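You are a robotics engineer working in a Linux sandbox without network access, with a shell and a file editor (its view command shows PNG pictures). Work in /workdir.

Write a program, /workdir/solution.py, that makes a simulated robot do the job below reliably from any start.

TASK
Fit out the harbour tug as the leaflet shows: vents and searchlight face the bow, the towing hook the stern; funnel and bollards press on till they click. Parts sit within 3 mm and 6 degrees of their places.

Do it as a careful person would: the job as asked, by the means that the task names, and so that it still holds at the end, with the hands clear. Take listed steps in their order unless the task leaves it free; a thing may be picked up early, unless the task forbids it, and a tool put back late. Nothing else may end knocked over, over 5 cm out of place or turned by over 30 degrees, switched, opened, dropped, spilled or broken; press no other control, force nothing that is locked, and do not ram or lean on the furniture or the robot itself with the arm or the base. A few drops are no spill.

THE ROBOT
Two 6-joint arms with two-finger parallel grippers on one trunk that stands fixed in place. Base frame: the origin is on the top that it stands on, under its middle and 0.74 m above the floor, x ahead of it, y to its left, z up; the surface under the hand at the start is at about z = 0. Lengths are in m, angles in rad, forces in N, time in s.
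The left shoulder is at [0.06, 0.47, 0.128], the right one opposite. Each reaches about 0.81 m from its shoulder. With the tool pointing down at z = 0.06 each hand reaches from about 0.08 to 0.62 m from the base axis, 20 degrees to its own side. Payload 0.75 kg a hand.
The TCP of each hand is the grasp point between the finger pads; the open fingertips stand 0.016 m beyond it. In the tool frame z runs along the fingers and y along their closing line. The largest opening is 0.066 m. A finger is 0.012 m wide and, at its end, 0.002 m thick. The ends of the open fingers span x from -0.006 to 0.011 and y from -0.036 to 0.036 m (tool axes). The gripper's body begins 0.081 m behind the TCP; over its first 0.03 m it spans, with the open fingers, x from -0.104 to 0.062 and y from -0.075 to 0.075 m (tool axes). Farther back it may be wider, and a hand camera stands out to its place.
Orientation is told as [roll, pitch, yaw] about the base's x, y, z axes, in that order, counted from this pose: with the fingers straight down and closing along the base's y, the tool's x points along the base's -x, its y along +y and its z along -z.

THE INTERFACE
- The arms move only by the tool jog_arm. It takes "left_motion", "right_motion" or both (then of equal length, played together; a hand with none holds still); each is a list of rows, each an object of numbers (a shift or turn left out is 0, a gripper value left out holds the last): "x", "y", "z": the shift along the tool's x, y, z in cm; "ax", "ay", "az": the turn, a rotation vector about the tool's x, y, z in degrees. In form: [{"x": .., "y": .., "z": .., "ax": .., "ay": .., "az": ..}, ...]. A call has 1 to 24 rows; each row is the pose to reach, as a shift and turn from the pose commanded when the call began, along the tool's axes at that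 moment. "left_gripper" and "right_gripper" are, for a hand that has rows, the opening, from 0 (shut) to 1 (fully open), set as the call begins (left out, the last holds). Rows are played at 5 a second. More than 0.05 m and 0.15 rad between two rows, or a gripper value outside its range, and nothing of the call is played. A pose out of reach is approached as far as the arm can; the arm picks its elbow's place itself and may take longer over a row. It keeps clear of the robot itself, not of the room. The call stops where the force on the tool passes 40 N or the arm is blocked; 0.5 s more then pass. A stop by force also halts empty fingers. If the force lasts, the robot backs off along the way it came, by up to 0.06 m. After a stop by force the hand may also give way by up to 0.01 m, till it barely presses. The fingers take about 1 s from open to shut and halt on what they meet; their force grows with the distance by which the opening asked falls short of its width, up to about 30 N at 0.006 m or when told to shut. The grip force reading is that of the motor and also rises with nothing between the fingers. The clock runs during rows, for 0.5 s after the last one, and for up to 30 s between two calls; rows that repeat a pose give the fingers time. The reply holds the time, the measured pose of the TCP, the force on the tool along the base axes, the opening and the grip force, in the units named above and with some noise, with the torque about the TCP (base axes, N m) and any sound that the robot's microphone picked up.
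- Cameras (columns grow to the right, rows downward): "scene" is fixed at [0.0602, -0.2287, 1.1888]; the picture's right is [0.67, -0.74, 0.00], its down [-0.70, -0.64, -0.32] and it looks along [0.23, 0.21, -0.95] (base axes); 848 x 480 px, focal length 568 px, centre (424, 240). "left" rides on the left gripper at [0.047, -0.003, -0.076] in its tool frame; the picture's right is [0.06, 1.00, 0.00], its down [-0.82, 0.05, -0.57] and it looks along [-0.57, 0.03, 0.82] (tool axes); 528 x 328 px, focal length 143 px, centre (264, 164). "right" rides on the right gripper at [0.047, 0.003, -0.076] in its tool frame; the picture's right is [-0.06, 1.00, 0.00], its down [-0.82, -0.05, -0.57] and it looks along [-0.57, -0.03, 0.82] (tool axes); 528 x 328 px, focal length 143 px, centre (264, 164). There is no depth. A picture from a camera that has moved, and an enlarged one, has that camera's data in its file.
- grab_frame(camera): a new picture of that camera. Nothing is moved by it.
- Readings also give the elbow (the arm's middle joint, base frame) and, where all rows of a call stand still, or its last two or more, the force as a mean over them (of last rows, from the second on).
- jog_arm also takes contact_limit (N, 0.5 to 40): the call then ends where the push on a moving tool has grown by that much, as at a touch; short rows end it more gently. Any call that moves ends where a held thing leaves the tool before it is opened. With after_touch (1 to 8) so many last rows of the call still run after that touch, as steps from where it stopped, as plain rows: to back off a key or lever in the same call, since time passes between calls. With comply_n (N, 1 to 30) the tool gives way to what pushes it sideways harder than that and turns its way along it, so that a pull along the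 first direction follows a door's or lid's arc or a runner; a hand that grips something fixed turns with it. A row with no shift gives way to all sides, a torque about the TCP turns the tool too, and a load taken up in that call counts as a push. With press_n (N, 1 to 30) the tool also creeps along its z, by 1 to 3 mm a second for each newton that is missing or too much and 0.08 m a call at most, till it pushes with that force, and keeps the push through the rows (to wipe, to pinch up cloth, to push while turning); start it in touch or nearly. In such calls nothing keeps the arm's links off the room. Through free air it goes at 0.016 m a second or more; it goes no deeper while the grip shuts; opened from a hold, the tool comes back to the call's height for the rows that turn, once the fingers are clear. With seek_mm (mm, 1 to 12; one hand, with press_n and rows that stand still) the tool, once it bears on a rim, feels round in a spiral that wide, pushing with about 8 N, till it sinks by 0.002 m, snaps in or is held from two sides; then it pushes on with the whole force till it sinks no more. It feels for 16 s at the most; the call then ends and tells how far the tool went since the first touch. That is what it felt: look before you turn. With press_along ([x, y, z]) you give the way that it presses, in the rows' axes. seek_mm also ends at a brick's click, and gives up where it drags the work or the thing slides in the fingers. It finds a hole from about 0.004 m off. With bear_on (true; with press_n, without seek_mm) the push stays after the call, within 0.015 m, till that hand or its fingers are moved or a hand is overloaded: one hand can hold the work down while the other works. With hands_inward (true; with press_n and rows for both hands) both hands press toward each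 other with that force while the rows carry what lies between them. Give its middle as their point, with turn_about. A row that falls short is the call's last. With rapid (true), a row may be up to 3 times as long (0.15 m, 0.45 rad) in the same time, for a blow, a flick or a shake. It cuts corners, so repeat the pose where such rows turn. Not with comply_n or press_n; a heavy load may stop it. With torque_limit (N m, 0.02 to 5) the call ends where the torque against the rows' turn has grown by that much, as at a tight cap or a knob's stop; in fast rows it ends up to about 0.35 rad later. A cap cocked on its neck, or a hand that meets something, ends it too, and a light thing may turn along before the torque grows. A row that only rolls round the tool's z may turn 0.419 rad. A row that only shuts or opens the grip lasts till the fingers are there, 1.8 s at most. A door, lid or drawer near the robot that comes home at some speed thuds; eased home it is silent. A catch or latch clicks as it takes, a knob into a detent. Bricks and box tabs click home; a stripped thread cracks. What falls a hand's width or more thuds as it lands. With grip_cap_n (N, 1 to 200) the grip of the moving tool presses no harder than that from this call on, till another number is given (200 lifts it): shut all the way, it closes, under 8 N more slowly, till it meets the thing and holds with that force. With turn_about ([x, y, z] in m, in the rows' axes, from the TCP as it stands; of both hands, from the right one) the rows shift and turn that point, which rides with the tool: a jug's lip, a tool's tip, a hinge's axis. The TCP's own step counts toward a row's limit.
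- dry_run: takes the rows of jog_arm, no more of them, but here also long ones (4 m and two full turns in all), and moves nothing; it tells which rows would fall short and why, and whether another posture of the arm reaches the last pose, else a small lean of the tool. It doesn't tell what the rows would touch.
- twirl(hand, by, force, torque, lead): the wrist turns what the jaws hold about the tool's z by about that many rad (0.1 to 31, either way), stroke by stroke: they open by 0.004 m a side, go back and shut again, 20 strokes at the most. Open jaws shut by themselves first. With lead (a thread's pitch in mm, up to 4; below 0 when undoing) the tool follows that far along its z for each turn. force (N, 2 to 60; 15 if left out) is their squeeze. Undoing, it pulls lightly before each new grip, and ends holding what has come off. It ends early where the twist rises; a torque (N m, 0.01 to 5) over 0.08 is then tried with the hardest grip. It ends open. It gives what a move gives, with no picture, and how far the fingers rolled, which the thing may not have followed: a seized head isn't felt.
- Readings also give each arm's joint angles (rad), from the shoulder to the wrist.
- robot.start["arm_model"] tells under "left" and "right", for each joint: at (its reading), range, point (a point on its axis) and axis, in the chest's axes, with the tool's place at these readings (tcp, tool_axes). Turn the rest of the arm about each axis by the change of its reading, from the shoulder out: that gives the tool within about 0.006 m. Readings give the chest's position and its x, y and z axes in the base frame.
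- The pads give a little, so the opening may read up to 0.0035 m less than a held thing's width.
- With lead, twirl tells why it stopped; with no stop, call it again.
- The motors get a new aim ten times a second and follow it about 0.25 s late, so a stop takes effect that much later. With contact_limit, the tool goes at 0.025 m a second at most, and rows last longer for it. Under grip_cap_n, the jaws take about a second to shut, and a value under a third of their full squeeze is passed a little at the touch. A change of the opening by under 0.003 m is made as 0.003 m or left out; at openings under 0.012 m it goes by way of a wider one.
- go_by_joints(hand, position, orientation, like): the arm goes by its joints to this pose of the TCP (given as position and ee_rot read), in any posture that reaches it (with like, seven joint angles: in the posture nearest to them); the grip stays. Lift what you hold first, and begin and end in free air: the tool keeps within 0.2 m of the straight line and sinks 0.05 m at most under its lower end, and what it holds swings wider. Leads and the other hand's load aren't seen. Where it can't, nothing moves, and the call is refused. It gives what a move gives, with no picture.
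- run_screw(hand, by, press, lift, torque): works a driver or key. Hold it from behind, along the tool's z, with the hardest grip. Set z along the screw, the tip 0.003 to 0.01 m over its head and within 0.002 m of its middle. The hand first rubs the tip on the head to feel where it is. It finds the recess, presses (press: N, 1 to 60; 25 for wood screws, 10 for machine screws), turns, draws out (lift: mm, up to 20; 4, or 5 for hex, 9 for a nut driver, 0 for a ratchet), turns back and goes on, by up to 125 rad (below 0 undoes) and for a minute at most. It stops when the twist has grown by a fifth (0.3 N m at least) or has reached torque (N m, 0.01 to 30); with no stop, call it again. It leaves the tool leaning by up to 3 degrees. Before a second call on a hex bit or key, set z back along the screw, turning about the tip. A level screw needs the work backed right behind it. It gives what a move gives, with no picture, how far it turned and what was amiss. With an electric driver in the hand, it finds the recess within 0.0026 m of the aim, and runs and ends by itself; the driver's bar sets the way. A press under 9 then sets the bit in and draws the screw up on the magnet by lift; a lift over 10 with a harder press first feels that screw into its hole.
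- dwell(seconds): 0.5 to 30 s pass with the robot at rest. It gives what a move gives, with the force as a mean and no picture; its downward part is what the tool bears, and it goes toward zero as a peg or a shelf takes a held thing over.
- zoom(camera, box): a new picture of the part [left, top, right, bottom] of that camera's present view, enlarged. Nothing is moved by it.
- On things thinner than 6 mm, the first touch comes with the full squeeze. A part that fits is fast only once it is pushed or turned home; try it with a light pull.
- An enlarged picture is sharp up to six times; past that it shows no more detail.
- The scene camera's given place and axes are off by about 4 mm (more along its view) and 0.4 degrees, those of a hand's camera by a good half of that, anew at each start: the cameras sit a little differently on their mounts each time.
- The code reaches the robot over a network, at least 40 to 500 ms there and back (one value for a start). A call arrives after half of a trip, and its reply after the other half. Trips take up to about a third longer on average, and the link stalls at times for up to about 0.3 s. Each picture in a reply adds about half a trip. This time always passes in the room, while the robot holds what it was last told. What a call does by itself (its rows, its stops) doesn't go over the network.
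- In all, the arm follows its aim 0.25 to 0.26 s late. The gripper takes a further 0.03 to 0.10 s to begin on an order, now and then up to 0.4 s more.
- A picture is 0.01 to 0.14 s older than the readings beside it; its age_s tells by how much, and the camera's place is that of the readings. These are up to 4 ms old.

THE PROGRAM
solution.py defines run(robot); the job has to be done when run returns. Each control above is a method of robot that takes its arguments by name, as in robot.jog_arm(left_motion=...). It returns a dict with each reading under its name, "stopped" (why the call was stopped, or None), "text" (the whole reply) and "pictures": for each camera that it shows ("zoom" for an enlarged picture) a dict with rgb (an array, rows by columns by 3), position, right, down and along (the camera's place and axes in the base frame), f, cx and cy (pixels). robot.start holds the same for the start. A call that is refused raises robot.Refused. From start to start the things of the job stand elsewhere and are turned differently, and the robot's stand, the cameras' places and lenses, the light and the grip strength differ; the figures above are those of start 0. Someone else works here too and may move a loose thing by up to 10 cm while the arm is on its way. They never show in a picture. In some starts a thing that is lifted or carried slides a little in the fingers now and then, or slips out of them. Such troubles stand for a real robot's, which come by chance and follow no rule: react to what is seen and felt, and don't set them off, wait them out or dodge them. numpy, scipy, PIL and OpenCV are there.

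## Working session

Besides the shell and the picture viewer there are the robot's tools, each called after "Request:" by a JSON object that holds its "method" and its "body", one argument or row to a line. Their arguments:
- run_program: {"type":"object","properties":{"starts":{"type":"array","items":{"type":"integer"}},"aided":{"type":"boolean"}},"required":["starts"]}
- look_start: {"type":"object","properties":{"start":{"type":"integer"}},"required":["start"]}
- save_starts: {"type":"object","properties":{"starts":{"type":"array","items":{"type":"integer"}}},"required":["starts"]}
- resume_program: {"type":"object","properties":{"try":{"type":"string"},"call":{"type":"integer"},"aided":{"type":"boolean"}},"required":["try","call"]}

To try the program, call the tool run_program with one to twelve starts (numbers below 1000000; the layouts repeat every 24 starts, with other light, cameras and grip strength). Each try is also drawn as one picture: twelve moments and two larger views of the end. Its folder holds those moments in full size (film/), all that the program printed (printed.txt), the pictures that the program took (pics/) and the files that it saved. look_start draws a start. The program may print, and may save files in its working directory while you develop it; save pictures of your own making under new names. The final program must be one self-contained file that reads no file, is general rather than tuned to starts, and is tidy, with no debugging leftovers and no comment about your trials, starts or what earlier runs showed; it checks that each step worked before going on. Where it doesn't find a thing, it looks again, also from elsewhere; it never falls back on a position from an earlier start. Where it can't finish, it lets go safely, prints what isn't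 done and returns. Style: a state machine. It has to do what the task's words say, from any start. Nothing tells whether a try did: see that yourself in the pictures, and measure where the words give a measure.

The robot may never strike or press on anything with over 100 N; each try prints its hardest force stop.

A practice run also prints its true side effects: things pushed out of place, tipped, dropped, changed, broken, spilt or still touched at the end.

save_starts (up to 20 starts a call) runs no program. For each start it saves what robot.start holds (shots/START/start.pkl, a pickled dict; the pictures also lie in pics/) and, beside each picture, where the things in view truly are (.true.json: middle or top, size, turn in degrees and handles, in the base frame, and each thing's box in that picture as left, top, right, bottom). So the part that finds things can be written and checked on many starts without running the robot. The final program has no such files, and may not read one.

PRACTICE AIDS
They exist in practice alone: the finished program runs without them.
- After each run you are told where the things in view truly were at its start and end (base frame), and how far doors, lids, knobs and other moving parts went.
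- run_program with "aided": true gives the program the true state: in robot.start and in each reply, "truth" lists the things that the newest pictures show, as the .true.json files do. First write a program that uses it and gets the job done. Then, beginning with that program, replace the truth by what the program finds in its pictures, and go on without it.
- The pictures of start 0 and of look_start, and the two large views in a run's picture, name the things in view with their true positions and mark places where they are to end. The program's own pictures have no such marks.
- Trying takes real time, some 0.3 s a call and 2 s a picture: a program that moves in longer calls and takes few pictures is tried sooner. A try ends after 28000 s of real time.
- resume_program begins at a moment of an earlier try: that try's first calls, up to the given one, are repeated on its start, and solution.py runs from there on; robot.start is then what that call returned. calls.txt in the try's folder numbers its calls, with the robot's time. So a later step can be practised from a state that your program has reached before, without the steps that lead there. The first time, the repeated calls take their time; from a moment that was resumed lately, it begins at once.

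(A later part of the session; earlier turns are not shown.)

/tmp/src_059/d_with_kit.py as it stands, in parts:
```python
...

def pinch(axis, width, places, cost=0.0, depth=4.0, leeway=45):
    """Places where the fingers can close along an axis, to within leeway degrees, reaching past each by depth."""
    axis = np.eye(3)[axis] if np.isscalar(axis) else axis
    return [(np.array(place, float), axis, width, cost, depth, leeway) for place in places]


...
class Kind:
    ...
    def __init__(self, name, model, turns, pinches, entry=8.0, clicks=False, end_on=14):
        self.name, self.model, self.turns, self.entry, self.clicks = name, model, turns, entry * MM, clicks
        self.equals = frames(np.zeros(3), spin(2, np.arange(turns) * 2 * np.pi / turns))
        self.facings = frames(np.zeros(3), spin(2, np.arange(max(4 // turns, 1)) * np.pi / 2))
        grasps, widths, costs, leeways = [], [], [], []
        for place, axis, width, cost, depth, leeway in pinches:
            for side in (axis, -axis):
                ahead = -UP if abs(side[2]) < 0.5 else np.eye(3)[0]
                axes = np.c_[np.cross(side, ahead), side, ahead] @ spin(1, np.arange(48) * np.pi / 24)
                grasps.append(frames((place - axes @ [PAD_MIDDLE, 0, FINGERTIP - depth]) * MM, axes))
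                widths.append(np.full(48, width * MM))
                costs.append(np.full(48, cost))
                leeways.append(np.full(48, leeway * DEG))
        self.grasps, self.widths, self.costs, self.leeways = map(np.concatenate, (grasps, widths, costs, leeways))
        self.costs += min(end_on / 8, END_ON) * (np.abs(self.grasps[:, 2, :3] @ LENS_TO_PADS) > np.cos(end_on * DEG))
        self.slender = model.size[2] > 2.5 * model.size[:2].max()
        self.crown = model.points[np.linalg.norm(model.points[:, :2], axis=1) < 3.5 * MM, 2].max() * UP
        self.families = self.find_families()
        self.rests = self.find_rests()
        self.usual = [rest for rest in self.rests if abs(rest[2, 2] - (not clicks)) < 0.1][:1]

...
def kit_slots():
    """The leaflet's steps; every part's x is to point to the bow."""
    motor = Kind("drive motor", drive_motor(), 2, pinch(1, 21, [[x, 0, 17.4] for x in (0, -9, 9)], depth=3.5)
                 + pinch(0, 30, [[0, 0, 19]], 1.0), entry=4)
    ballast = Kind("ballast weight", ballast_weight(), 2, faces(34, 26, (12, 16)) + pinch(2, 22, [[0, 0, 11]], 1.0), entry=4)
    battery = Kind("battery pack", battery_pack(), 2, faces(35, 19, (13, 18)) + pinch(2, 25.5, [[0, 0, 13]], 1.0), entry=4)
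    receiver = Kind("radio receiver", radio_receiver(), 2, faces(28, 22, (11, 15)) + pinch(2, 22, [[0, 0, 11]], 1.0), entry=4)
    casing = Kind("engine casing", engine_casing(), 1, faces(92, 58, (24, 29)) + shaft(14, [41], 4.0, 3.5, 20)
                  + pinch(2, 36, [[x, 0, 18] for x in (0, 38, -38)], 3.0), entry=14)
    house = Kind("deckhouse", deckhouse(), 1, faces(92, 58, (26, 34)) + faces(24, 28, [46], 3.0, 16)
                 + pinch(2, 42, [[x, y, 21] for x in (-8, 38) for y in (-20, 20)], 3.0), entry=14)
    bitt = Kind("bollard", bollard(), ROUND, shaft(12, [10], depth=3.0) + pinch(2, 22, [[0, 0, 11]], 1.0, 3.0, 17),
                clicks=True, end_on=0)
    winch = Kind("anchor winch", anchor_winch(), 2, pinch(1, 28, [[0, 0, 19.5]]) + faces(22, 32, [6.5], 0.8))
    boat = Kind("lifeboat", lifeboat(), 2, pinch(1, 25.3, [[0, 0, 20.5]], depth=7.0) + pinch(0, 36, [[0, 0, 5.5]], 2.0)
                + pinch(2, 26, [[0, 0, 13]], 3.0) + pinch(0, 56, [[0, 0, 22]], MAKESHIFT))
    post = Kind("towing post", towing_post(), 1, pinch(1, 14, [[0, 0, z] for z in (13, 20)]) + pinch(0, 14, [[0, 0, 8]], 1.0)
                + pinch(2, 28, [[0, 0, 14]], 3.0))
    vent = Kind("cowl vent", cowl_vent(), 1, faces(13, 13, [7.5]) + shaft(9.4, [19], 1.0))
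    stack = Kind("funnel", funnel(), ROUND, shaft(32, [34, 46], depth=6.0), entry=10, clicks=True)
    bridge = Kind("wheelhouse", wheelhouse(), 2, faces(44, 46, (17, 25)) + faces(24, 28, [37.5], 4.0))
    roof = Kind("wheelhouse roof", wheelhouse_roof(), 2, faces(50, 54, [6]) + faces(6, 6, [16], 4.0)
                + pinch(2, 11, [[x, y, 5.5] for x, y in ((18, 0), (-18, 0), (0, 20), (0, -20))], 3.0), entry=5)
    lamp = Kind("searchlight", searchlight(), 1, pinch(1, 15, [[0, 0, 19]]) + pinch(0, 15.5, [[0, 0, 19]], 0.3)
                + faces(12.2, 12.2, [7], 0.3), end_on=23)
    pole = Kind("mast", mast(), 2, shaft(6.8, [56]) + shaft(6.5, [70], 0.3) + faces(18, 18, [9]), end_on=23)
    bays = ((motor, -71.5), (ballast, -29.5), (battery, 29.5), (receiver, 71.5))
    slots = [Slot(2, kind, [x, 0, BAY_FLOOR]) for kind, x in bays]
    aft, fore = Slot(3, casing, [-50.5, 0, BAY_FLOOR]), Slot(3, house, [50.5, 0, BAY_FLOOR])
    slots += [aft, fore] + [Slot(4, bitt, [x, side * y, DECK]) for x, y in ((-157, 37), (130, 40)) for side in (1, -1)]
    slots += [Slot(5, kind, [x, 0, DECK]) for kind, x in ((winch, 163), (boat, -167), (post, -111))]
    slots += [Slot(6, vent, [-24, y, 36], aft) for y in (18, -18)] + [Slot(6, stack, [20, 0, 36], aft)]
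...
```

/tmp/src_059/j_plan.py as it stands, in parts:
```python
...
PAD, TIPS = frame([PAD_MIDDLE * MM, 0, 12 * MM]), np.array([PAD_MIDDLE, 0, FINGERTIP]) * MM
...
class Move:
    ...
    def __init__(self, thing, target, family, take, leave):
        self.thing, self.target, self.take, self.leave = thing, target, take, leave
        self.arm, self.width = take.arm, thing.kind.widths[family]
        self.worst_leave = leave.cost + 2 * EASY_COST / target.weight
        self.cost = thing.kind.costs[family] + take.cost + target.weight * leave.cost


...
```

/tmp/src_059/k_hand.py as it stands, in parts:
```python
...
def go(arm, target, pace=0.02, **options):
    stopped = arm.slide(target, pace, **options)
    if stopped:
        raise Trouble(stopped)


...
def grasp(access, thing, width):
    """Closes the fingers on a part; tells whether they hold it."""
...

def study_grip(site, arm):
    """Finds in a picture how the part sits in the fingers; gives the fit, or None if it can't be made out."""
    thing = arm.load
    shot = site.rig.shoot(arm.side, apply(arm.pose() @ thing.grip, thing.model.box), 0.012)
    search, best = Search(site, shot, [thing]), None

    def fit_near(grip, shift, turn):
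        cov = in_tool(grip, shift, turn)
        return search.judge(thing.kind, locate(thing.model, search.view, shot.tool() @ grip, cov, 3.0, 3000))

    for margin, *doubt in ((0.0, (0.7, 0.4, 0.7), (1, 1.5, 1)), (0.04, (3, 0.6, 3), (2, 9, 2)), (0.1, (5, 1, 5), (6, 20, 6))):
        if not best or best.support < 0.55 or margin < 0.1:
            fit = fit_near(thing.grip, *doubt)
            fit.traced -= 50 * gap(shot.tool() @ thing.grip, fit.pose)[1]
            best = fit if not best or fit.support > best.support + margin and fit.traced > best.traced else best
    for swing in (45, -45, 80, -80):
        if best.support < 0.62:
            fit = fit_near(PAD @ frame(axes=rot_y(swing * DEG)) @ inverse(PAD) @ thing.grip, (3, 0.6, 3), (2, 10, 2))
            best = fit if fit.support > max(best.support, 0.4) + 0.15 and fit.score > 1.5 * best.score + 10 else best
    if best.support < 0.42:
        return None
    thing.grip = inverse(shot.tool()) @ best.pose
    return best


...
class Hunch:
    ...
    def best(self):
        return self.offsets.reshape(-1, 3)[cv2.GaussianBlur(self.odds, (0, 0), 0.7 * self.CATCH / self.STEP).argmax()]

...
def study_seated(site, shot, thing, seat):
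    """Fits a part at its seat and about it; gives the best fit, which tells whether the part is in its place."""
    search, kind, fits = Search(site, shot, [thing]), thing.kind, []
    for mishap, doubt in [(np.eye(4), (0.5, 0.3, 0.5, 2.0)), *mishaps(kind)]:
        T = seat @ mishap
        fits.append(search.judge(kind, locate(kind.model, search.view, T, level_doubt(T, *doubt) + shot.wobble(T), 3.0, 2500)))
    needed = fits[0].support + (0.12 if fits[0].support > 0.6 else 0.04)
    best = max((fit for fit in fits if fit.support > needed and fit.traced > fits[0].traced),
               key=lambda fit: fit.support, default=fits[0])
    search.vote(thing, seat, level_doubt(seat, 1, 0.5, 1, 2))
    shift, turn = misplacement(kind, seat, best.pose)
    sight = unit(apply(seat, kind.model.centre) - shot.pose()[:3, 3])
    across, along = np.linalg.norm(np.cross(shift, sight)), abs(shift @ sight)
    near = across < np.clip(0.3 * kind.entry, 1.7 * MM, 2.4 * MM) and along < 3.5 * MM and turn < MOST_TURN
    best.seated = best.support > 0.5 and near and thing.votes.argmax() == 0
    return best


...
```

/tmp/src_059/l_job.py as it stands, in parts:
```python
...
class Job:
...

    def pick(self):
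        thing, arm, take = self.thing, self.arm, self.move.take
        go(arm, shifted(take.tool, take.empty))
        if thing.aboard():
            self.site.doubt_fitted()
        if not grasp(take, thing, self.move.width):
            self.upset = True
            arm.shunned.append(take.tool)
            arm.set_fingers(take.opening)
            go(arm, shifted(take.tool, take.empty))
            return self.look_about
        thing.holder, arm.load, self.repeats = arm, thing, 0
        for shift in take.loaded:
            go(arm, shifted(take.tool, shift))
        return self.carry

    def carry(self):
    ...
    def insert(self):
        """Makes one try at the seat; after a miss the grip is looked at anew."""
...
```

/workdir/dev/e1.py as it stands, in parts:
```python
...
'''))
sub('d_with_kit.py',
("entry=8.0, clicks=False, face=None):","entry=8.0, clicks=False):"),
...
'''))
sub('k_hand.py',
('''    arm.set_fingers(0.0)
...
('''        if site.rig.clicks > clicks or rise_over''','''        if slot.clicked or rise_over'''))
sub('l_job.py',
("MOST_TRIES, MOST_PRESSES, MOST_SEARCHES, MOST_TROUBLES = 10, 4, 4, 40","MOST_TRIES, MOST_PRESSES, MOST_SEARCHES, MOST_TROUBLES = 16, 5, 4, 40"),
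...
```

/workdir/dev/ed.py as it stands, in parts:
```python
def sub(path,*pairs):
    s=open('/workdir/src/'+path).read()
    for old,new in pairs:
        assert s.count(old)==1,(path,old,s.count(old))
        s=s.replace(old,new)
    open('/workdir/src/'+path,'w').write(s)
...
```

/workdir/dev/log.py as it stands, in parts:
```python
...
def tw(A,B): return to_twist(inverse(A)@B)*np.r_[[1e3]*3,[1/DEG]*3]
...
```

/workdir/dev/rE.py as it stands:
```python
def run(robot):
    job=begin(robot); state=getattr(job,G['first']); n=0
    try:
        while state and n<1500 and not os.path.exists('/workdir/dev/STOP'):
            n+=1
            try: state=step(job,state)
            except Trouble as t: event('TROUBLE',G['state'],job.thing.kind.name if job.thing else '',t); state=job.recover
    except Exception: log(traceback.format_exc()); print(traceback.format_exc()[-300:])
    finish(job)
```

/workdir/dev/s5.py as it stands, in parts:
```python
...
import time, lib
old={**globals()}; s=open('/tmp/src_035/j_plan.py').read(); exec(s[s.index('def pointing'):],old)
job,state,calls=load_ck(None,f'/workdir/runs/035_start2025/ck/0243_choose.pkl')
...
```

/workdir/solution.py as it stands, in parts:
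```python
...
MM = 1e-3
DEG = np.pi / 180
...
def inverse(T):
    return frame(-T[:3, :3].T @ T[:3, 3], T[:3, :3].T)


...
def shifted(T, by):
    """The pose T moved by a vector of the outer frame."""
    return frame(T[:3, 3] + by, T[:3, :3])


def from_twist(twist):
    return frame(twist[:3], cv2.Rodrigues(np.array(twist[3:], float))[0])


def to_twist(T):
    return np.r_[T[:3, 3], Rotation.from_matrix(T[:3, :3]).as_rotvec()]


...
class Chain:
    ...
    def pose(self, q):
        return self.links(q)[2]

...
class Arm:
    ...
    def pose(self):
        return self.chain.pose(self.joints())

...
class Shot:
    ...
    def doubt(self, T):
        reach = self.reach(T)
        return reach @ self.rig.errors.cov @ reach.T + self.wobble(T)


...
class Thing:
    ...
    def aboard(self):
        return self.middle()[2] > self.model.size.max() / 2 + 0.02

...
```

```bash
cd /workdir && cat > /tmp/e2.py <<'EOF'
import sys
sys.path.insert(0,'/workdir/dev')
from ed import *
sub('d_with_kit.py',
('''def pinch(axis, width, places, cost=0.0, depth=4.0, leeway=45):
    """Places where the fingers can close along an axis, to within leeway degrees, reaching past each by depth."""
''','''def pinch(axis, width, places, cost=0.0, depth=4.0, leeway=45, rolls=False):
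    """Places where the fingers can close along an axis, to within leeway degrees, reaching past each by depth.

    A part rolls about its x between the pads where its sides are round."""
'''),
('''axis, width, cost, depth, leeway) for place in places]''','''axis, depth, width * MM, cost, leeway * DEG, rolls) for place in places]'''),
('''        grasps, widths, costs, leeways = [], [], [], []
        for place, axis, width, cost, depth, leeway in pinches:
''','''        grasps = []
        for place, axis, depth, *_ in pinches:
'''),
('''                widths.append(np.full(48, width * MM))
                costs.append(np.full(48, cost))
                leeways.append(np.full(48, leeway * DEG))
        self.grasps, self.widths, self.costs, self.leeways = map(np.concatenate, (grasps, widths, costs, leeways))
''','''        self.grasps = np.concatenate(grasps)
        self.widths, self.costs, self.leeways, self.rolls = np.repeat(np.transpose([one[3:] for one in pinches]), 2 * 48, 1)
'''),
('''for x in (0, -9, 9)], depth=3.5)''','''for x in (0, -9, 9)], depth=3.5, rolls=True)'''),
('''pinch(1, 25.3, [[0, 0, 20.5]], depth=7.0) + pinch(0, 36, [[0, 0, 5.5]], 2.0)
                + pinch(2, 26,''','''pinch(1, 25.3, [[0, 0, 20.5]], depth=7.0, rolls=True)
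                + pinch(0, 36, [[0, 0, 5.5]], 2.0) + pinch(2, 26,'''),
('''pinch(1, 15, [[0, 0, 19]]) + pinch(0, 15.5''','''pinch(1, 15, [[0, 0, 19]], rolls=True) + pinch(0, 15.5'''))
sub('j_plan.py',
('''        self.arm, self.width = take.arm, thing.kind.widths[family]
''','''        self.arm, self.width, self.rolls = take.arm, thing.kind.widths[family], thing.kind.rolls[family]
'''))
sub('k_hand.py',
('''def study_grip(site, arm):''','''def allow_for_roll(arm, thing):
    """Notes that the pads hardly turn round sides in line; tells whether that leaves the grip in doubt."""
    roll = to_twist(inverse(arm.pose() @ thing.grip) @ thing.pose)[3]
    thing.grip = PAD @ from_twist(np.r_[0, 0, 0, 0.7 * roll * thing.grip[:3, 0]]) @ inverse(PAD) @ thing.grip
    return abs(roll) > 4 * DEG or thing.aboard()


def study_grip(site, arm):'''),
('''    best.seated = best.support > 0.5 and near and thing''','''    best.seated = best.support > 0.5 and near and shift[2] < kind.entry / 3 and thing'''))
sub('l_job.py',
('''    def pick(self):
        thing, arm, take = self.thing, self.arm, self.move.take
''','''    def pick(self):
        """Grasps and lifts the part; one that may have rolled in the fingers is first to be set down in the open."""
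        thing, arm, move, take = self.thing, self.arm, self.move, self.move.take
'''),
('''        if not grasp(take, thing, self.move.width):''','''        if not grasp(take, thing, move.width):'''),
('''        for shift in take.loaded:
            go(arm, shifted(take.tool, shift))
        return self.carry
''','''        rolled = move.rolls and allow_for_roll(arm, thing)
        for shift in take.loaded:
            go(arm, shifted(take.tool, shift))
        return self.put_aside if rolled and move.target.seated and self.tries < self.MOST_TRIES - 5 else self.carry
'''))
EOF
python3 /tmp/e2.py && dev/mk.sh && python3 dev/names.py solution.py && python3 - <<'EOF'
import numpy as np, importlib.util as u
def L(p):
    s=u.spec_from_file_location('m',p); m=u.module_from_spec(s); s.loader.exec_module(m); return m
a,b=L('/tmp/solution_059.py'),L('/workdir/solution.py')
for x,y in zip(a.kit_slots(),b.kit_slots()):
    assert all(np.allclose(getattr(x.kind,n),getattr(y.kind,n)) for n in('grasps','widths','costs','leeways','families'))
print('same kinds',{s.kind.name:int(s.kind.rolls.sum()) for s in b.kit_slots() if s.kind.rolls.any()})
EOF
cat >> dev/log.py <<'EOF'
_afr=allow_for_roll
def allow_for_roll(arm,thing):
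    g=thing.grip; r=_afr(arm,thing); (event if r else log)('   ROLL',thing.kind.name,r,tw(g,thing.grip)); return r
EOF
rm -f dev/STOP; dev/mk.sh dev/log.py dev/rE.py; for s in 3300 3324 3348 3320 3344 3368 3305 3306 3301 3323; do echo -n "$s:$((s%24)) "; done
```

```text
attrs never read []
long lines []
same kinds {'drive motor': 288, 'lifeboat': 96, 'searchlight': 96}
3300:12 3324:12 3348:12 3320:8 3344:8 3368:8 3305:17 3306:18 3301:13 3323:11 
```

Request:
{"method": "run_program", "body": {
  "starts": [3300,3324,3348,3320,3344,2096,3305,3306,3301,3323]
}}

```text
start 3300: the program ran to its end; ended at 1175 s after 958 calls; force stops 0; side effects: none; picture: runs/061_start3300/film.png
truly, at the start (base frame, m): ballast weight middle [0.15, -0.06, 0.011], turned 86.0 degrees; drive motor middle [0.472, -0.003, 0.014], turned 143.0 degrees; battery pack middle [0.415, -0.286, 0.013], turned 146.0 degrees; radio receiver middle [0.263, -0.214, 0.011], turned 18.0 degrees; engine casing middle [0.356, 0.339, 0.023], turned -25.0 degrees; cowl vent middle [0.185, 0.289, 0.021], turned -29.0 degrees; cowl vent middle [0.224, -0.023, 0.021], turned 135.0 degrees; deckhouse middle [0.509, -0.144, 0.025], turned -26.0 degrees; wheelhouse middle [0.25, -0.297, 0.02], turned 176.0 degrees; wheelhouse roof middle [0.422, -0.423, 0.01], turned 172.0 degrees; tug searchlight middle [0.309, -0.249, 0.013], turned 8.0 degrees; mast middle [0.234, -0.096, 0.065], turned -9.0 degrees; anchor winch middle [0.111, -0.237, 0.015], turned -59.0 degrees; towing post middle [0.193, 0.226, 0.014], turned -131.0 degrees; lifeboat middle [0.291, 0.185, 0.013], turned -28.0 degrees; funnel middle [0.507, 0.178, 0.016], turned -147.0 degrees
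truly, at the end (base frame, m): drive motor middle [0.37, 0.03, 0.078], turned 90.0 degrees; battery pack middle [0.37, -0.071, 0.077], turned -90.0 degrees; engine casing middle [0.37, 0.008, 0.087], turned -90.0 degrees; cowl vent middle [0.352, 0.031, 0.121], turned -89.0 degrees; cowl vent middle [0.388, 0.032, 0.121], turned -90.0 degrees; deckhouse middle [0.369, -0.093, 0.089], turned -90.0 degrees; wheelhouse middle [0.369, -0.109, 0.126], turned -90.0 degrees; wheelhouse roof middle [0.369, -0.109, 0.15], turned -90.0 degrees; tug searchlight middle [0.37, -0.11, 0.164], turned -90.0 degrees; mast middle [0.37, -0.16, 0.143], turned 90.0 degrees; anchor winch middle [0.37, -0.205, 0.093], turned -90.0 degrees; towing post middle [0.37, 0.074, 0.092], turned -90.0 degrees; lifeboat middle [0.37, 0.125, 0.091], turned 90.0 degrees; funnel middle [0.37, -0.012, 0.131], turned -167.0 degrees; deck bollard middle [0.333, 0.115, 0.089], turned 149.0 degrees; deck bollard middle [0.41, -0.172, 0.089], turned 115.0 degrees
The tug is fitted out.
fitted 20 time 1174.8 real 1331 cpu 98

start 3324: the program ran to its end; ended at 1197 s after 884 calls; force stops 0; side effects: none; picture: runs/061_start3324/film.png
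truly, at the start (base frame, m): ballast weight middle [0.15, -0.06, 0.011], turned 86.0 degrees; drive motor middle [0.472, -0.003, 0.014], turned 143.0 degrees; battery pack middle [0.415, -0.286, 0.013], turned 146.0 degrees; radio receiver middle [0.263, -0.214, 0.011], turned 18.0 degrees; engine casing middle [0.356, 0.339, 0.023], turned -25.0 degrees; cowl vent middle [0.185, 0.289, 0.021], turned -29.0 degrees; cowl vent middle [0.224, -0.023, 0.021], turned 135.0 degrees; deckhouse middle [0.509, -0.144, 0.025], turned -26.0 degrees; wheelhouse middle [0.25, -0.297, 0.02], turned 176.0 degrees; wheelhouse roof middle [0.422, -0.423, 0.01], turned 172.0 degrees; tug searchlight middle [0.309, -0.249, 0.013], turned 8.0 degrees; mast middle [0.234, -0.096, 0.065], turned -9.0 degrees; anchor winch middle [0.111, -0.237, 0.015], turned -59.0 degrees; towing post middle [0.193, 0.226, 0.014], turned -131.0 degrees; lifeboat middle [0.291, 0.185, 0.013], turned -28.0 degrees; funnel middle [0.507, 0.178, 0.016], turned -147.0 degrees
truly, at the end (base frame, m): engine casing middle [0.37, 0.008, 0.087], turned -90.0 degrees; cowl vent middle [0.352, 0.031, 0.121], turned -90.0 degrees; cowl vent middle [0.388, 0.031, 0.121], turned -90.0 degrees; deckhouse middle [0.37, -0.093, 0.089], turned -90.0 degrees; wheelhouse middle [0.37, -0.108, 0.126], turned -90.0 degrees; wheelhouse roof middle [0.37, -0.108, 0.15], turned -90.0 degrees; tug searchlight middle [0.37, -0.109, 0.164], turned -90.0 degrees; mast middle [0.37, -0.16, 0.143], turned -89.0 degrees; anchor winch middle [0.37, -0.205, 0.093], turned -90.0 degrees; towing post middle [0.37, 0.074, 0.092], turned -89.0 degrees; lifeboat middle [0.37, 0.125, 0.091], turned -90.0 degrees; funnel middle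 [0.37, -0.012, 0.131], turned -156.0 degrees; deck bollard middle [0.333, 0.115, 0.089], turned 138.0 degrees; deck bollard middle [0.41, -0.172, 0.089], turned 149.0 degrees; deck bollard middle [0.407, 0.115, 0.089], turned 173.0 degrees; deck bollard middle [0.33, -0.172, 0.089], turned 13.0 degrees
The tug is fitted out.
fitted 20 time 1196.7 real 1330 cpu 103

start 3348: the program ran to its end; ended at 1152 s after 938 calls; force stops 0; side effects: none; picture: runs/061_start3348/film.png
truly, at the start (base frame, m): ballast weight middle [0.15, -0.06, 0.011], turned 86.0 degrees; drive motor middle [0.472, -0.003, 0.014], turned 143.0 degrees; battery pack middle [0.415, -0.286, 0.013], turned 146.0 degrees; radio receiver middle [0.263, -0.214, 0.011], turned 18.0 degrees; engine casing middle [0.356, 0.339, 0.023], turned -25.0 degrees; cowl vent middle [0.185, 0.289, 0.021], turned -29.0 degrees; cowl vent middle [0.224, -0.023, 0.021], turned 135.0 degrees; deckhouse middle [0.509, -0.144, 0.025], turned -26.0 degrees; wheelhouse middle [0.25, -0.297, 0.02], turned 176.0 degrees; wheelhouse roof middle [0.422, -0.423, 0.01], turned 172.0 degrees; tug searchlight middle [0.309, -0.249, 0.013], turned 8.0 degrees; mast middle [0.234, -0.096, 0.065], turned -9.0 degrees; anchor winch middle [0.111, -0.237, 0.015], turned -59.0 degrees; towing post middle [0.193, 0.226, 0.014], turned -131.0 degrees; lifeboat middle [0.291, 0.185, 0.013], turned -28.0 degrees; funnel middle [0.507, 0.178, 0.016], turned -147.0 degrees
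truly, at the end (base frame, m): ballast weight middle [0.37, -0.012, 0.075], turned -90.0 degrees; drive motor middle [0.37, 0.03, 0.078], turned 90.0 degrees; radio receiver middle [0.37, -0.114, 0.075], turned -90.0 degrees; engine casing middle [0.37, 0.009, 0.087], turned -90.0 degrees; cowl vent middle [0.388, 0.032, 0.121], turned -90.0 degrees; cowl vent middle [0.352, 0.032, 0.121], turned -90.0 degrees; deckhouse middle [0.37, -0.092, 0.089], turned -90.0 degrees; wheelhouse middle [0.37, -0.108, 0.126], turned -90.0 degrees; wheelhouse roof middle [0.37, -0.108, 0.15], turned 90.0 degrees; tug searchlight middle [0.37, -0.108, 0.164], turned -90.0 degrees; mast middle [0.37, -0.16, 0.143], turned -90.0 degrees; anchor winch middle [0.37, -0.205, 0.093], turned -90.0 degrees; towing post middle [0.37, 0.074, 0.092], turned -90.0 degrees; lifeboat middle [0.37, 0.125, 0.091], turned 90.0 degrees; funnel middle [0.37, -0.011, 0.131], turned -165.0 degrees; deck bollard middle [0.333, 0.115, 0.089], turned 26.0 degrees
The tug is fitted out.
fitted 20 time 1152.2 real 1278 cpu 101

start 3320: the program ran to its end; ended at 1064 s after 800 calls; force stops 0; side effects: none; picture: runs/061_start3320/film.png
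truly, at the start (base frame, m): ballast weight middle [0.078, -0.078, 0.011], turned -67.0 degrees; drive motor middle [0.517, 0.038, 0.014], turned 159.0 degrees; battery pack middle [0.26, -0.082, 0.013], turned -123.0 degrees; radio receiver middle [0.239, -0.001, 0.011], turned -52.0 degrees; engine casing middle [0.395, 0.362, 0.023], turned -102.0 degrees; cowl vent middle [0.224, 0.292, 0.021], turned -137.0 degrees; cowl vent middle [0.477, 0.158, 0.021], turned 157.0 degrees; deckhouse middle [0.49, -0.063, 0.025], turned 17.0 degrees; wheelhouse middle [0.414, -0.364, 0.02], turned 37.0 degrees; wheelhouse roof middle [0.32, -0.336, 0.01], turned 136.0 degrees; tug searchlight middle [0.21, -0.194, 0.013], turned -75.0 degrees; mast middle [0.454, -0.223, 0.065], turned 89.0 degrees; anchor winch middle [0.145, -0.266, 0.015], turned -90.0 degrees; towing post middle [0.145, 0.146, 0.014], turned 61.0 degrees; lifeboat middle [0.481, 0.299, 0.013], turned -106.0 degrees; funnel middle [0.254, 0.166, 0.016], turned 2.0 degrees
truly, at the end (base frame, m): ballast weight middle [0.37, 0.038, 0.075], turned -90.0 degrees; drive motor middle [0.37, 0.08, 0.078], turned -90.0 degrees; engine casing middle [0.37, 0.059, 0.087], turned -90.0 degrees; cowl vent middle [0.387, 0.082, 0.121], turned -90.0 degrees; cowl vent middle [0.352, 0.082, 0.121], turned -90.0 degrees; deckhouse middle [0.37, -0.043, 0.089], turned -90.0 degrees; wheelhouse middle [0.371, -0.059, 0.126], turned 90.0 degrees; wheelhouse roof middle [0.371, -0.059, 0.15], turned 90.0 degrees; tug searchlight middle [0.371, -0.059, 0.164], turned -90.0 degrees; mast middle [0.37, -0.11, 0.143], turned -90.0 degrees; anchor winch middle [0.37, -0.155, 0.093], turned 90.0 degrees; towing post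 middle [0.37, 0.124, 0.092], turned -90.0 degrees; lifeboat middle [0.37, 0.175, 0.091], turned -90.0 degrees; funnel middle [0.37, 0.039, 0.131], turned 171.0 degrees; deck bollard middle [0.407, 0.165, 0.089], turned -175.0 degrees; deck bollard middle [0.41, -0.122, 0.089], turned -155.0 degrees
The tug is fitted out.
fitted 20 time 1063.5 real 1186 cpu 78

start 3344: the program ran to its end; ended at 1112 s after 797 calls; force stops 0; side effects: none; picture: runs/061_start3344/film.png
truly, at the start (base frame, m): ballast weight middle [0.078, -0.078, 0.011], turned -67.0 degrees; drive motor middle [0.517, 0.038, 0.014], turned 159.0 degrees; battery pack middle [0.26, -0.082, 0.013], turned -123.0 degrees; radio receiver middle [0.239, -0.001, 0.011], turned -52.0 degrees; engine casing middle [0.395, 0.362, 0.023], turned -102.0 degrees; cowl vent middle [0.224, 0.292, 0.021], turned -137.0 degrees; cowl vent middle [0.477, 0.158, 0.021], turned 157.0 degrees; deckhouse middle [0.49, -0.063, 0.025], turned 17.0 degrees; wheelhouse middle [0.414, -0.364, 0.02], turned 37.0 degrees; wheelhouse roof middle [0.32, -0.336, 0.01], turned 136.0 degrees; tug searchlight middle [0.21, -0.194, 0.013], turned -75.0 degrees; mast middle [0.454, -0.223, 0.065], turned 89.0 degrees; anchor winch middle [0.145, -0.266, 0.015], turned -90.0 degrees; towing post middle [0.145, 0.146, 0.014], turned 61.0 degrees; lifeboat middle [0.481, 0.299, 0.013], turned -106.0 degrees; funnel middle [0.254, 0.166, 0.016], turned 2.0 degrees
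truly, at the end (base frame, m): engine casing middle [0.369, 0.059, 0.087], turned -90.0 degrees; cowl vent middle [0.387, 0.082, 0.121], turned -90.0 degrees; cowl vent middle [0.352, 0.082, 0.121], turned -90.0 degrees; deckhouse middle [0.369, -0.043, 0.089], turned -90.0 degrees; wheelhouse middle [0.369, -0.059, 0.126], turned 90.0 degrees; wheelhouse roof middle [0.37, -0.058, 0.15], turned 90.0 degrees; tug searchlight middle [0.37, -0.059, 0.164], turned -90.0 degrees; mast middle [0.37, -0.11, 0.143], turned 90.0 degrees; anchor winch middle [0.37, -0.155, 0.093], turned -90.0 degrees; towing post middle [0.37, 0.124, 0.092], turned -90.0 degrees; lifeboat middle [0.37, 0.175, 0.091], turned -90.0 degrees; funnel middle [0.369, 0.039, 0.131], turned 160.0 degrees; deck bollard middle [0.407, 0.165, 0.089], turned -154.0 degrees; deck bollard middle [0.41, -0.122, 0.089], turned -173.0 degrees; deck bollard middle [0.33, -0.122, 0.089], turned -16.0 degrees; deck bollard middle [0.333, 0.165, 0.089], turned -160.0 degrees
The tug is fitted out.
fitted 20 time 1111.5 real 1199 cpu 73

start 2096: the program ran to its end; ended at 1289 s after 971 calls; force stops 0; side effects: none; picture: runs/061_start2096/film.png
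truly, at the start (base frame, m): ballast weight middle [0.078, -0.078, 0.011], turned -67.0 degrees; drive motor middle [0.517, 0.038, 0.014], turned 159.0 degrees; battery pack middle [0.26, -0.082, 0.013], turned -123.0 degrees; radio receiver middle [0.239, -0.001, 0.011], turned -52.0 degrees; engine casing middle [0.395, 0.362, 0.023], turned -102.0 degrees; cowl vent middle [0.224, 0.292, 0.021], turned -137.0 degrees; cowl vent middle [0.477, 0.158, 0.021], turned 157.0 degrees; deckhouse middle [0.49, -0.063, 0.025], turned 17.0 degrees; wheelhouse middle [0.414, -0.364, 0.02], turned 37.0 degrees; wheelhouse roof middle [0.32, -0.336, 0.01], turned 136.0 degrees; tug searchlight middle [0.21, -0.194, 0.013], turned -75.0 degrees; mast middle [0.454, -0.223, 0.065], turned 89.0 degrees; anchor winch middle [0.145, -0.266, 0.015], turned -90.0 degrees; towing post middle [0.145, 0.146, 0.014], turned 61.0 degrees; lifeboat middle [0.481, 0.299, 0.013], turned -106.0 degrees; funnel middle [0.254, 0.166, 0.016], turned 2.0 degrees
truly, at the end (base frame, m): engine casing middle [0.369, 0.059, 0.087], turned -90.0 degrees; cowl vent middle [0.387, 0.082, 0.121], turned -90.0 degrees; cowl vent middle [0.351, 0.083, 0.121], turned -90.0 degrees; deckhouse middle [0.37, -0.043, 0.089], turned -90.0 degrees; wheelhouse middle [0.37, -0.059, 0.126], turned -90.0 degrees; wheelhouse roof middle [0.37, -0.058, 0.15], turned 90.0 degrees; tug searchlight middle [0.37, -0.059, 0.164], turned -90.0 degrees; mast middle [0.37, -0.11, 0.143], turned -90.0 degrees; anchor winch middle [0.37, -0.155, 0.093], turned 90.0 degrees; towing post middle [0.37, 0.124, 0.092], turned -90.0 degrees; lifeboat middle [0.37, 0.175, 0.091], turned 90.0 degrees; funnel middle [0.369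, 0.039, 0.131], turned -154.0 degrees; deck bollard middle [0.407, 0.165, 0.089], turned -154.0 degrees; deck bollard middle [0.41, -0.122, 0.089], turned -163.0 degrees; deck bollard middle [0.33, -0.122, 0.089], turned 161.0 degrees; deck bollard middle [0.333, 0.165, 0.089], turned 173.0 degrees
The tug is fitted out.
fitted 20 time 1289.3 real 1444 cpu 82

start 3305: the program ran to its end; ended at 1000 s after 826 calls; force stops 0; side effects: none; picture: runs/061_start3305/film.png
truly, at the start (base frame, m): ballast weight middle [0.194, -0.03, 0.011], turned -23.0 degrees; drive motor middle [0.1, 0.251, 0.014], turned -112.0 degrees; battery pack middle [0.451, -0.162, 0.013], turned -31.0 degrees; radio receiver middle [0.472, 0.028, 0.011], turned 78.0 degrees; engine casing middle [0.355, 0.265, 0.023], turned -74.0 degrees; cowl vent middle [0.408, 0.4, 0.021], turned 107.0 degrees; cowl vent middle [0.27, 0.264, 0.021], turned 155.0 degrees; deckhouse middle [0.462, -0.353, 0.025], turned -30.0 degrees; wheelhouse middle [0.158, -0.227, 0.02], turned 121.0 degrees; wheelhouse roof middle [0.141, -0.334, 0.01], turned 29.0 degrees; tug searchlight middle [0.448, -0.113, 0.013], turned 72.0 degrees; mast middle [0.249, -0.225, 0.065], turned 8.0 degrees; anchor winch middle [0.131, -0.132, 0.015], turned 171.0 degrees; towing post middle [0.477, -0.037, 0.014], turned 166.0 degrees; lifeboat middle [0.135, 0.336, 0.013], turned -154.0 degrees; funnel middle [0.438, 0.148, 0.016], turned -103.0 degrees
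truly, at the end (base frame, m): ballast weight middle [0.32, 0.037, 0.075], turned -90.0 degrees; drive motor middle [0.32, 0.08, 0.078], turned -90.0 degrees; engine casing middle [0.321, 0.058, 0.087], turned -90.0 degrees; cowl vent middle [0.302, 0.081, 0.121], turned -90.0 degrees; cowl vent middle [0.338, 0.081, 0.121], turned -90.0 degrees; deckhouse middle [0.32, -0.043, 0.089], turned -90.0 degrees; wheelhouse middle [0.319, -0.058, 0.126], turned 90.0 degrees; wheelhouse roof middle [0.319, -0.058, 0.15], turned -90.0 degrees; tug searchlight middle [0.319, -0.058, 0.164], turned -90.0 degrees; mast middle [0.32, -0.11, 0.143], turned -90.0 degrees; anchor winch middle [0.32, -0.155, 0.093], turned 90.0 degrees; towing post middle [0.32, 0.124, 0.092], turned -90.0 degrees; lifeboat middle [0.32, 0.175, 0.091], turned -90.0 degrees; funnel middle [0.321, 0.038, 0.131], turned 51.0 degrees; deck bollard middle [0.28, -0.122, 0.089], turned -1.0 degrees; deck bollard middle [0.36, -0.122, 0.089], turned -174.0 degrees
The tug is fitted out.
fitted 20 time 999.6 real 1104 cpu 62

start 3306: the program ran to its end; ended at 1170 s after 960 calls; force stops 0; side effects: none; picture: runs/061_start3306/film.png
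truly, at the start (base frame, m): ballast weight middle [0.14, 0.196, 0.011], turned -38.0 degrees; drive motor middle [0.256, 0.298, 0.014], turned -126.0 degrees; battery pack middle [0.51, 0.081, 0.013], turned -62.0 degrees; radio receiver middle [0.258, -0.041, 0.011], turned 31.0 degrees; engine casing middle [0.355, 0.314, 0.023], turned -21.0 degrees; cowl vent middle [0.258, 0.021, 0.021], turned 70.0 degrees; cowl vent middle [0.241, 0.438, 0.021], turned 165.0 degrees; deckhouse middle [0.16, -0.121, 0.025], turned -15.0 degrees; wheelhouse middle [0.261, 0.146, 0.02], turned -179.0 degrees; wheelhouse roof middle [0.252, -0.268, 0.01], turned 75.0 degrees; tug searchlight middle [0.221, 0.012, 0.013], turned -75.0 degrees; mast middle [0.113, -0.202, 0.065], turned 23.0 degrees; anchor winch middle [0.28, -0.137, 0.015], turned 121.0 degrees; towing post middle [0.198, 0.35, 0.014], turned -72.0 degrees; lifeboat middle [0.057, 0.333, 0.013], turned 156.0 degrees; funnel middle [0.5, 0.31, 0.016], turned 128.0 degrees
truly, at the end (base frame, m): ballast weight middle [0.37, 0.088, 0.075], turned 90.0 degrees; drive motor middle [0.37, 0.13, 0.078], turned -90.0 degrees; battery pack middle [0.37, 0.029, 0.077], turned -90.0 degrees; engine casing middle [0.369, 0.109, 0.087], turned -90.0 degrees; cowl vent middle [0.352, 0.132, 0.121], turned -90.0 degrees; cowl vent middle [0.387, 0.133, 0.121], turned -90.0 degrees; deckhouse middle [0.37, 0.007, 0.089], turned -90.0 degrees; wheelhouse middle [0.37, -0.009, 0.126], turned 90.0 degrees; wheelhouse roof middle [0.37, -0.009, 0.15], turned 90.0 degrees; tug searchlight middle [0.37, -0.009, 0.164], turned -90.0 degrees; mast middle [0.37, -0.06, 0.143], turned 90.0 degrees; anchor winch middle [0.37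, -0.105, 0.093], turned -90.0 degrees; towing post middle [0.37, 0.174, 0.092], turned -90.0 degrees; lifeboat middle [0.37, 0.225, 0.091], turned 90.0 degrees; funnel middle [0.369, 0.089, 0.131], turned 99.0 degrees; deck bollard middle [0.407, 0.215, 0.089], turned -154.0 degrees
The tug is fitted out.
fitted 20 time 1170.1 real 1324 cpu 101

start 3301: the program ran to its end; ended at 1130 s after 883 calls; force stops 0; side effects: none; picture: runs/061_start3301/film.png
truly, at the start (base frame, m): ballast weight middle [0.036, -0.264, 0.011], turned 150.0 degrees; drive motor middle [0.228, 0.075, 0.014], turned 138.0 degrees; battery pack middle [0.49, -0.204, 0.013], turned -177.0 degrees; radio receiver middle [0.273, -0.529, 0.011], turned 19.0 degrees; engine casing middle [0.125, 0.115, 0.023], turned 74.0 degrees; cowl vent middle [0.32, 0.263, 0.021], turned -172.0 degrees; cowl vent middle [0.171, -0.15, 0.021], turned 101.0 degrees; deckhouse middle [0.426, -0.503, 0.025], turned 112.0 degrees; wheelhouse middle [0.049, -0.166, 0.02], turned 93.0 degrees; wheelhouse roof middle [0.522, -0.285, 0.01], turned -169.0 degrees; tug searchlight middle [0.191, -0.215, 0.013], turned 15.0 degrees; mast middle [0.534, -0.407, 0.065], turned -162.0 degrees; anchor winch middle [0.178, -0.387, 0.015], turned -17.0 degrees; towing post middle [0.518, 0.095, 0.014], turned -146.0 degrees; lifeboat middle [0.478, 0.041, 0.013], turned -5.0 degrees; funnel middle [0.288, 0.008, 0.016], turned -101.0 degrees
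truly, at the end (base frame, m): drive motor middle [0.37, -0.07, 0.078], turned -90.0 degrees; engine casing middle [0.371, -0.091, 0.087], turned -90.0 degrees; cowl vent middle [0.353, -0.068, 0.121], turned -90.0 degrees; cowl vent middle [0.389, -0.068, 0.121], turned -90.0 degrees; deckhouse middle [0.369, -0.192, 0.089], turned -90.0 degrees; wheelhouse middle [0.369, -0.208, 0.126], turned 90.0 degrees; wheelhouse roof middle [0.369, -0.208, 0.15], turned -90.0 degrees; tug searchlight middle [0.369, -0.209, 0.164], turned -90.0 degrees; mast middle [0.37, -0.26, 0.143], turned -90.0 degrees; anchor winch middle [0.37, -0.305, 0.093], turned -89.0 degrees; towing post middle [0.37, -0.026, 0.092], turned -90.0 degrees; lifeboat middle [0.37, 0.025, 0.091], turned -90.0 degrees; funnel middle [0.371, -0.111, 0.131], turned 162.0 degrees; deck bollard middle [0.33, -0.272, 0.089], turned -20.0 degrees; deck bollard middle [0.407, 0.015, 0.089], turned -156.0 degrees; deck bollard middle [0.333, 0.015, 0.089], turned 154.0 degrees
The tug is fitted out.
fitted 20 time 1130.3 real 1279 cpu 95

start 3323: the program ran to its end; ended at 1642 s after 989 calls; force stops 0; side effects: none; picture: runs/061_start3323/film.png
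truly, at the start (base frame, m): ballast weight middle [0.226, 0.144, 0.011], turned -83.0 degrees; drive motor middle [0.439, 0.121, 0.014], turned -177.0 degrees; battery pack middle [0.053, -0.095, 0.013], turned -173.0 degrees; radio receiver middle [0.252, -0.448, 0.011], turned -39.0 degrees; engine casing middle [0.204, 0.275, 0.023], turned 63.0 degrees; cowl vent middle [0.207, -0.143, 0.021], turned -63.0 degrees; cowl vent middle [0.201, 0.03, 0.021], turned -102.0 degrees; deckhouse middle [0.369, -0.358, 0.025], turned 168.0 degrees; wheelhouse middle [0.142, -0.302, 0.02], turned -101.0 degrees; wheelhouse roof middle [-0.051, -0.285, 0.01], turned -112.0 degrees; tug searchlight middle [0.232, -0.015, 0.013], turned -134.0 degrees; mast middle [0.44, -0.249, 0.065], turned -149.0 degrees; anchor winch middle [0.195, -0.201, 0.015], turned 111.0 degrees; towing post middle [0.153, -0.03, 0.014], turned -40.0 degrees; lifeboat middle [0.426, -0.001, 0.013], turned 0.0 degrees; funnel middle [0.331, 0.233, 0.016], turned 8.0 degrees
truly, at the end (base frame, m): drive motor middle [0.32, -0.02, 0.078], turned 90.0 degrees; battery pack middle [0.32, -0.121, 0.077], turned 90.0 degrees; engine casing middle [0.32, -0.042, 0.087], turned -90.0 degrees; cowl vent middle [0.303, -0.019, 0.121], turned -90.0 degrees; cowl vent middle [0.339, -0.019, 0.121], turned -90.0 degrees; deckhouse middle [0.321, -0.142, 0.089], turned -90.0 degrees; wheelhouse middle [0.321, -0.158, 0.126], turned -90.0 degrees; wheelhouse roof middle [0.321, -0.158, 0.15], turned -90.0 degrees; tug searchlight middle [0.322, -0.158, 0.164], turned -93.0 degrees; mast middle [0.32, -0.21, 0.143], turned 91.0 degrees; anchor winch middle [0.32, -0.255, 0.093], turned 90.0 degrees;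 towing post middle [0.32, 0.024, 0.092], turned -89.0 degrees; lifeboat middle [0.32, 0.075, 0.091], turned -90.0 degrees; funnel middle [0.32, -0.062, 0.131], turned 128.0 degrees; deck bollard middle [0.357, 0.065, 0.089], turned 180.0 degrees; deck bollard middle [0.283, 0.065, 0.089], turned -152.0 degrees
The tug is fitted out.
fitted 20 time 1641.9 real 1685 cpu 83
```

```bash
cd /workdir && cat runs/061_*/events.txt | head -40; grep -c "TRY drive motor False\|TRY lifeboat False" runs/061_*/log.txt; cat dev/mk.sh
```

```text
138s    ROLL drive motor True [-0.  -1.8  0.1 -5.8  0.  -0. ]
138s    ROLL drive motor True [  0.   -6.1   1.  -18.9  -0.   -0. ]
252s look_about radio receiver

242s    #96 seated False drive motor sup0.84 n377 tint0.45 sh1.00 s167 [ 2.2 -0.9  0.6 -0.4 -0.1 -0.3] v [-732.]
591s    ROLL lifeboat True [  0.   -3.4   0.3 -11.3   0.   -0. ]
829s    ROLL lifeboat True [ 0.   5.   0.7 15.4  0.   0. ]
143s    ROLL drive motor True [-0.  -1.8  0.1 -5.6 -0.   0. ]
263s    #96 seated False radio receiver sup0.92 n232 tint0.94 sh1.00 s141 [-0.5 -1.4 -1.5 -0.   0.1 -0.1] v [-294.]
893s    ROLL lifeboat True [-0.   1.7  0.1  5.5 -0.   0. ]
1215s TROUBLE carry wheelhouse stopped in row 5 (right hand): the held thing left the tool; the commanded pose is now the measured one
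1217s find_dropped wheelhouse
1225s look_about wheelhouse
1510s    #292 seated False mast sup0.73 n188 tint0.75 sh1.00 s157 [ 0.1 -0.1  0.2  0.1  0.  -7.4] v [-281.]
1514s    #294 seated False mast sup0.74 n194 tint0.39 sh1.00 s145 [ 0.2 -0.1 -0.2  0.1  0.1 -6.1] v [-358.]
1517s    #296 seated False mast sup0.75 n224 tint0.61 sh1.00 s205 [-0.1 -0.4  0.   0.1  0.  -7.7] v [-374.]
1517s mend mast
143s    ROLL drive motor True [  0.   -5.5   0.9 -18.8   0.   -0. ]
203s TROUBLE carry ballast weight stopped in row 1 (right hand): the held thing left the tool; the commanded pose is now the measured one
205s find_dropped ballast weight
211s look_about ballast weight
690s TROUBLE pick bollard stopped in row 3 (left hand): the held thing left the tool; the commanded pose is now the measured one
692s find_dropped bollard
698s look_about bollard
135s    ROLL drive motor True [-0.  -1.9  0.1 -5.7 -0.   0. ]
126s    ROLL drive motor True [  0.   -6.1   1.  -18.9  -0.   -0. ]
154s TROUBLE carry drive motor stopped in row 4 (left hand): the held thing left the tool; the commanded pose is now the measured one
156s find_dropped drive motor
162s look_about drive motor
172s look_about drive motor
212s TROUBLE carry drive motor stopped in row 1 (left hand): the held thing left the tool; the commanded pose is now the measured one
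214s find_dropped drive motor
220s look_about drive motor
runs/061_start2096/log.txt:1
runs/061_start3300/log.txt:0
runs/061_start3301/log.txt:1
runs/061_start3305/log.txt:0
runs/061_start3306/log.txt:1
runs/061_start3320/log.txt:0
runs/061_start3323/log.txt:2
runs/061_start3324/log.txt:0
runs/061_start3344/log.txt:0
runs/061_start3348/log.txt:0
#!/bin/bash
# usage: mk.sh script.py  -> solution.py = src + script
cd /workdir; cat src/[a-y]_*.py "$@" > solution.py
```

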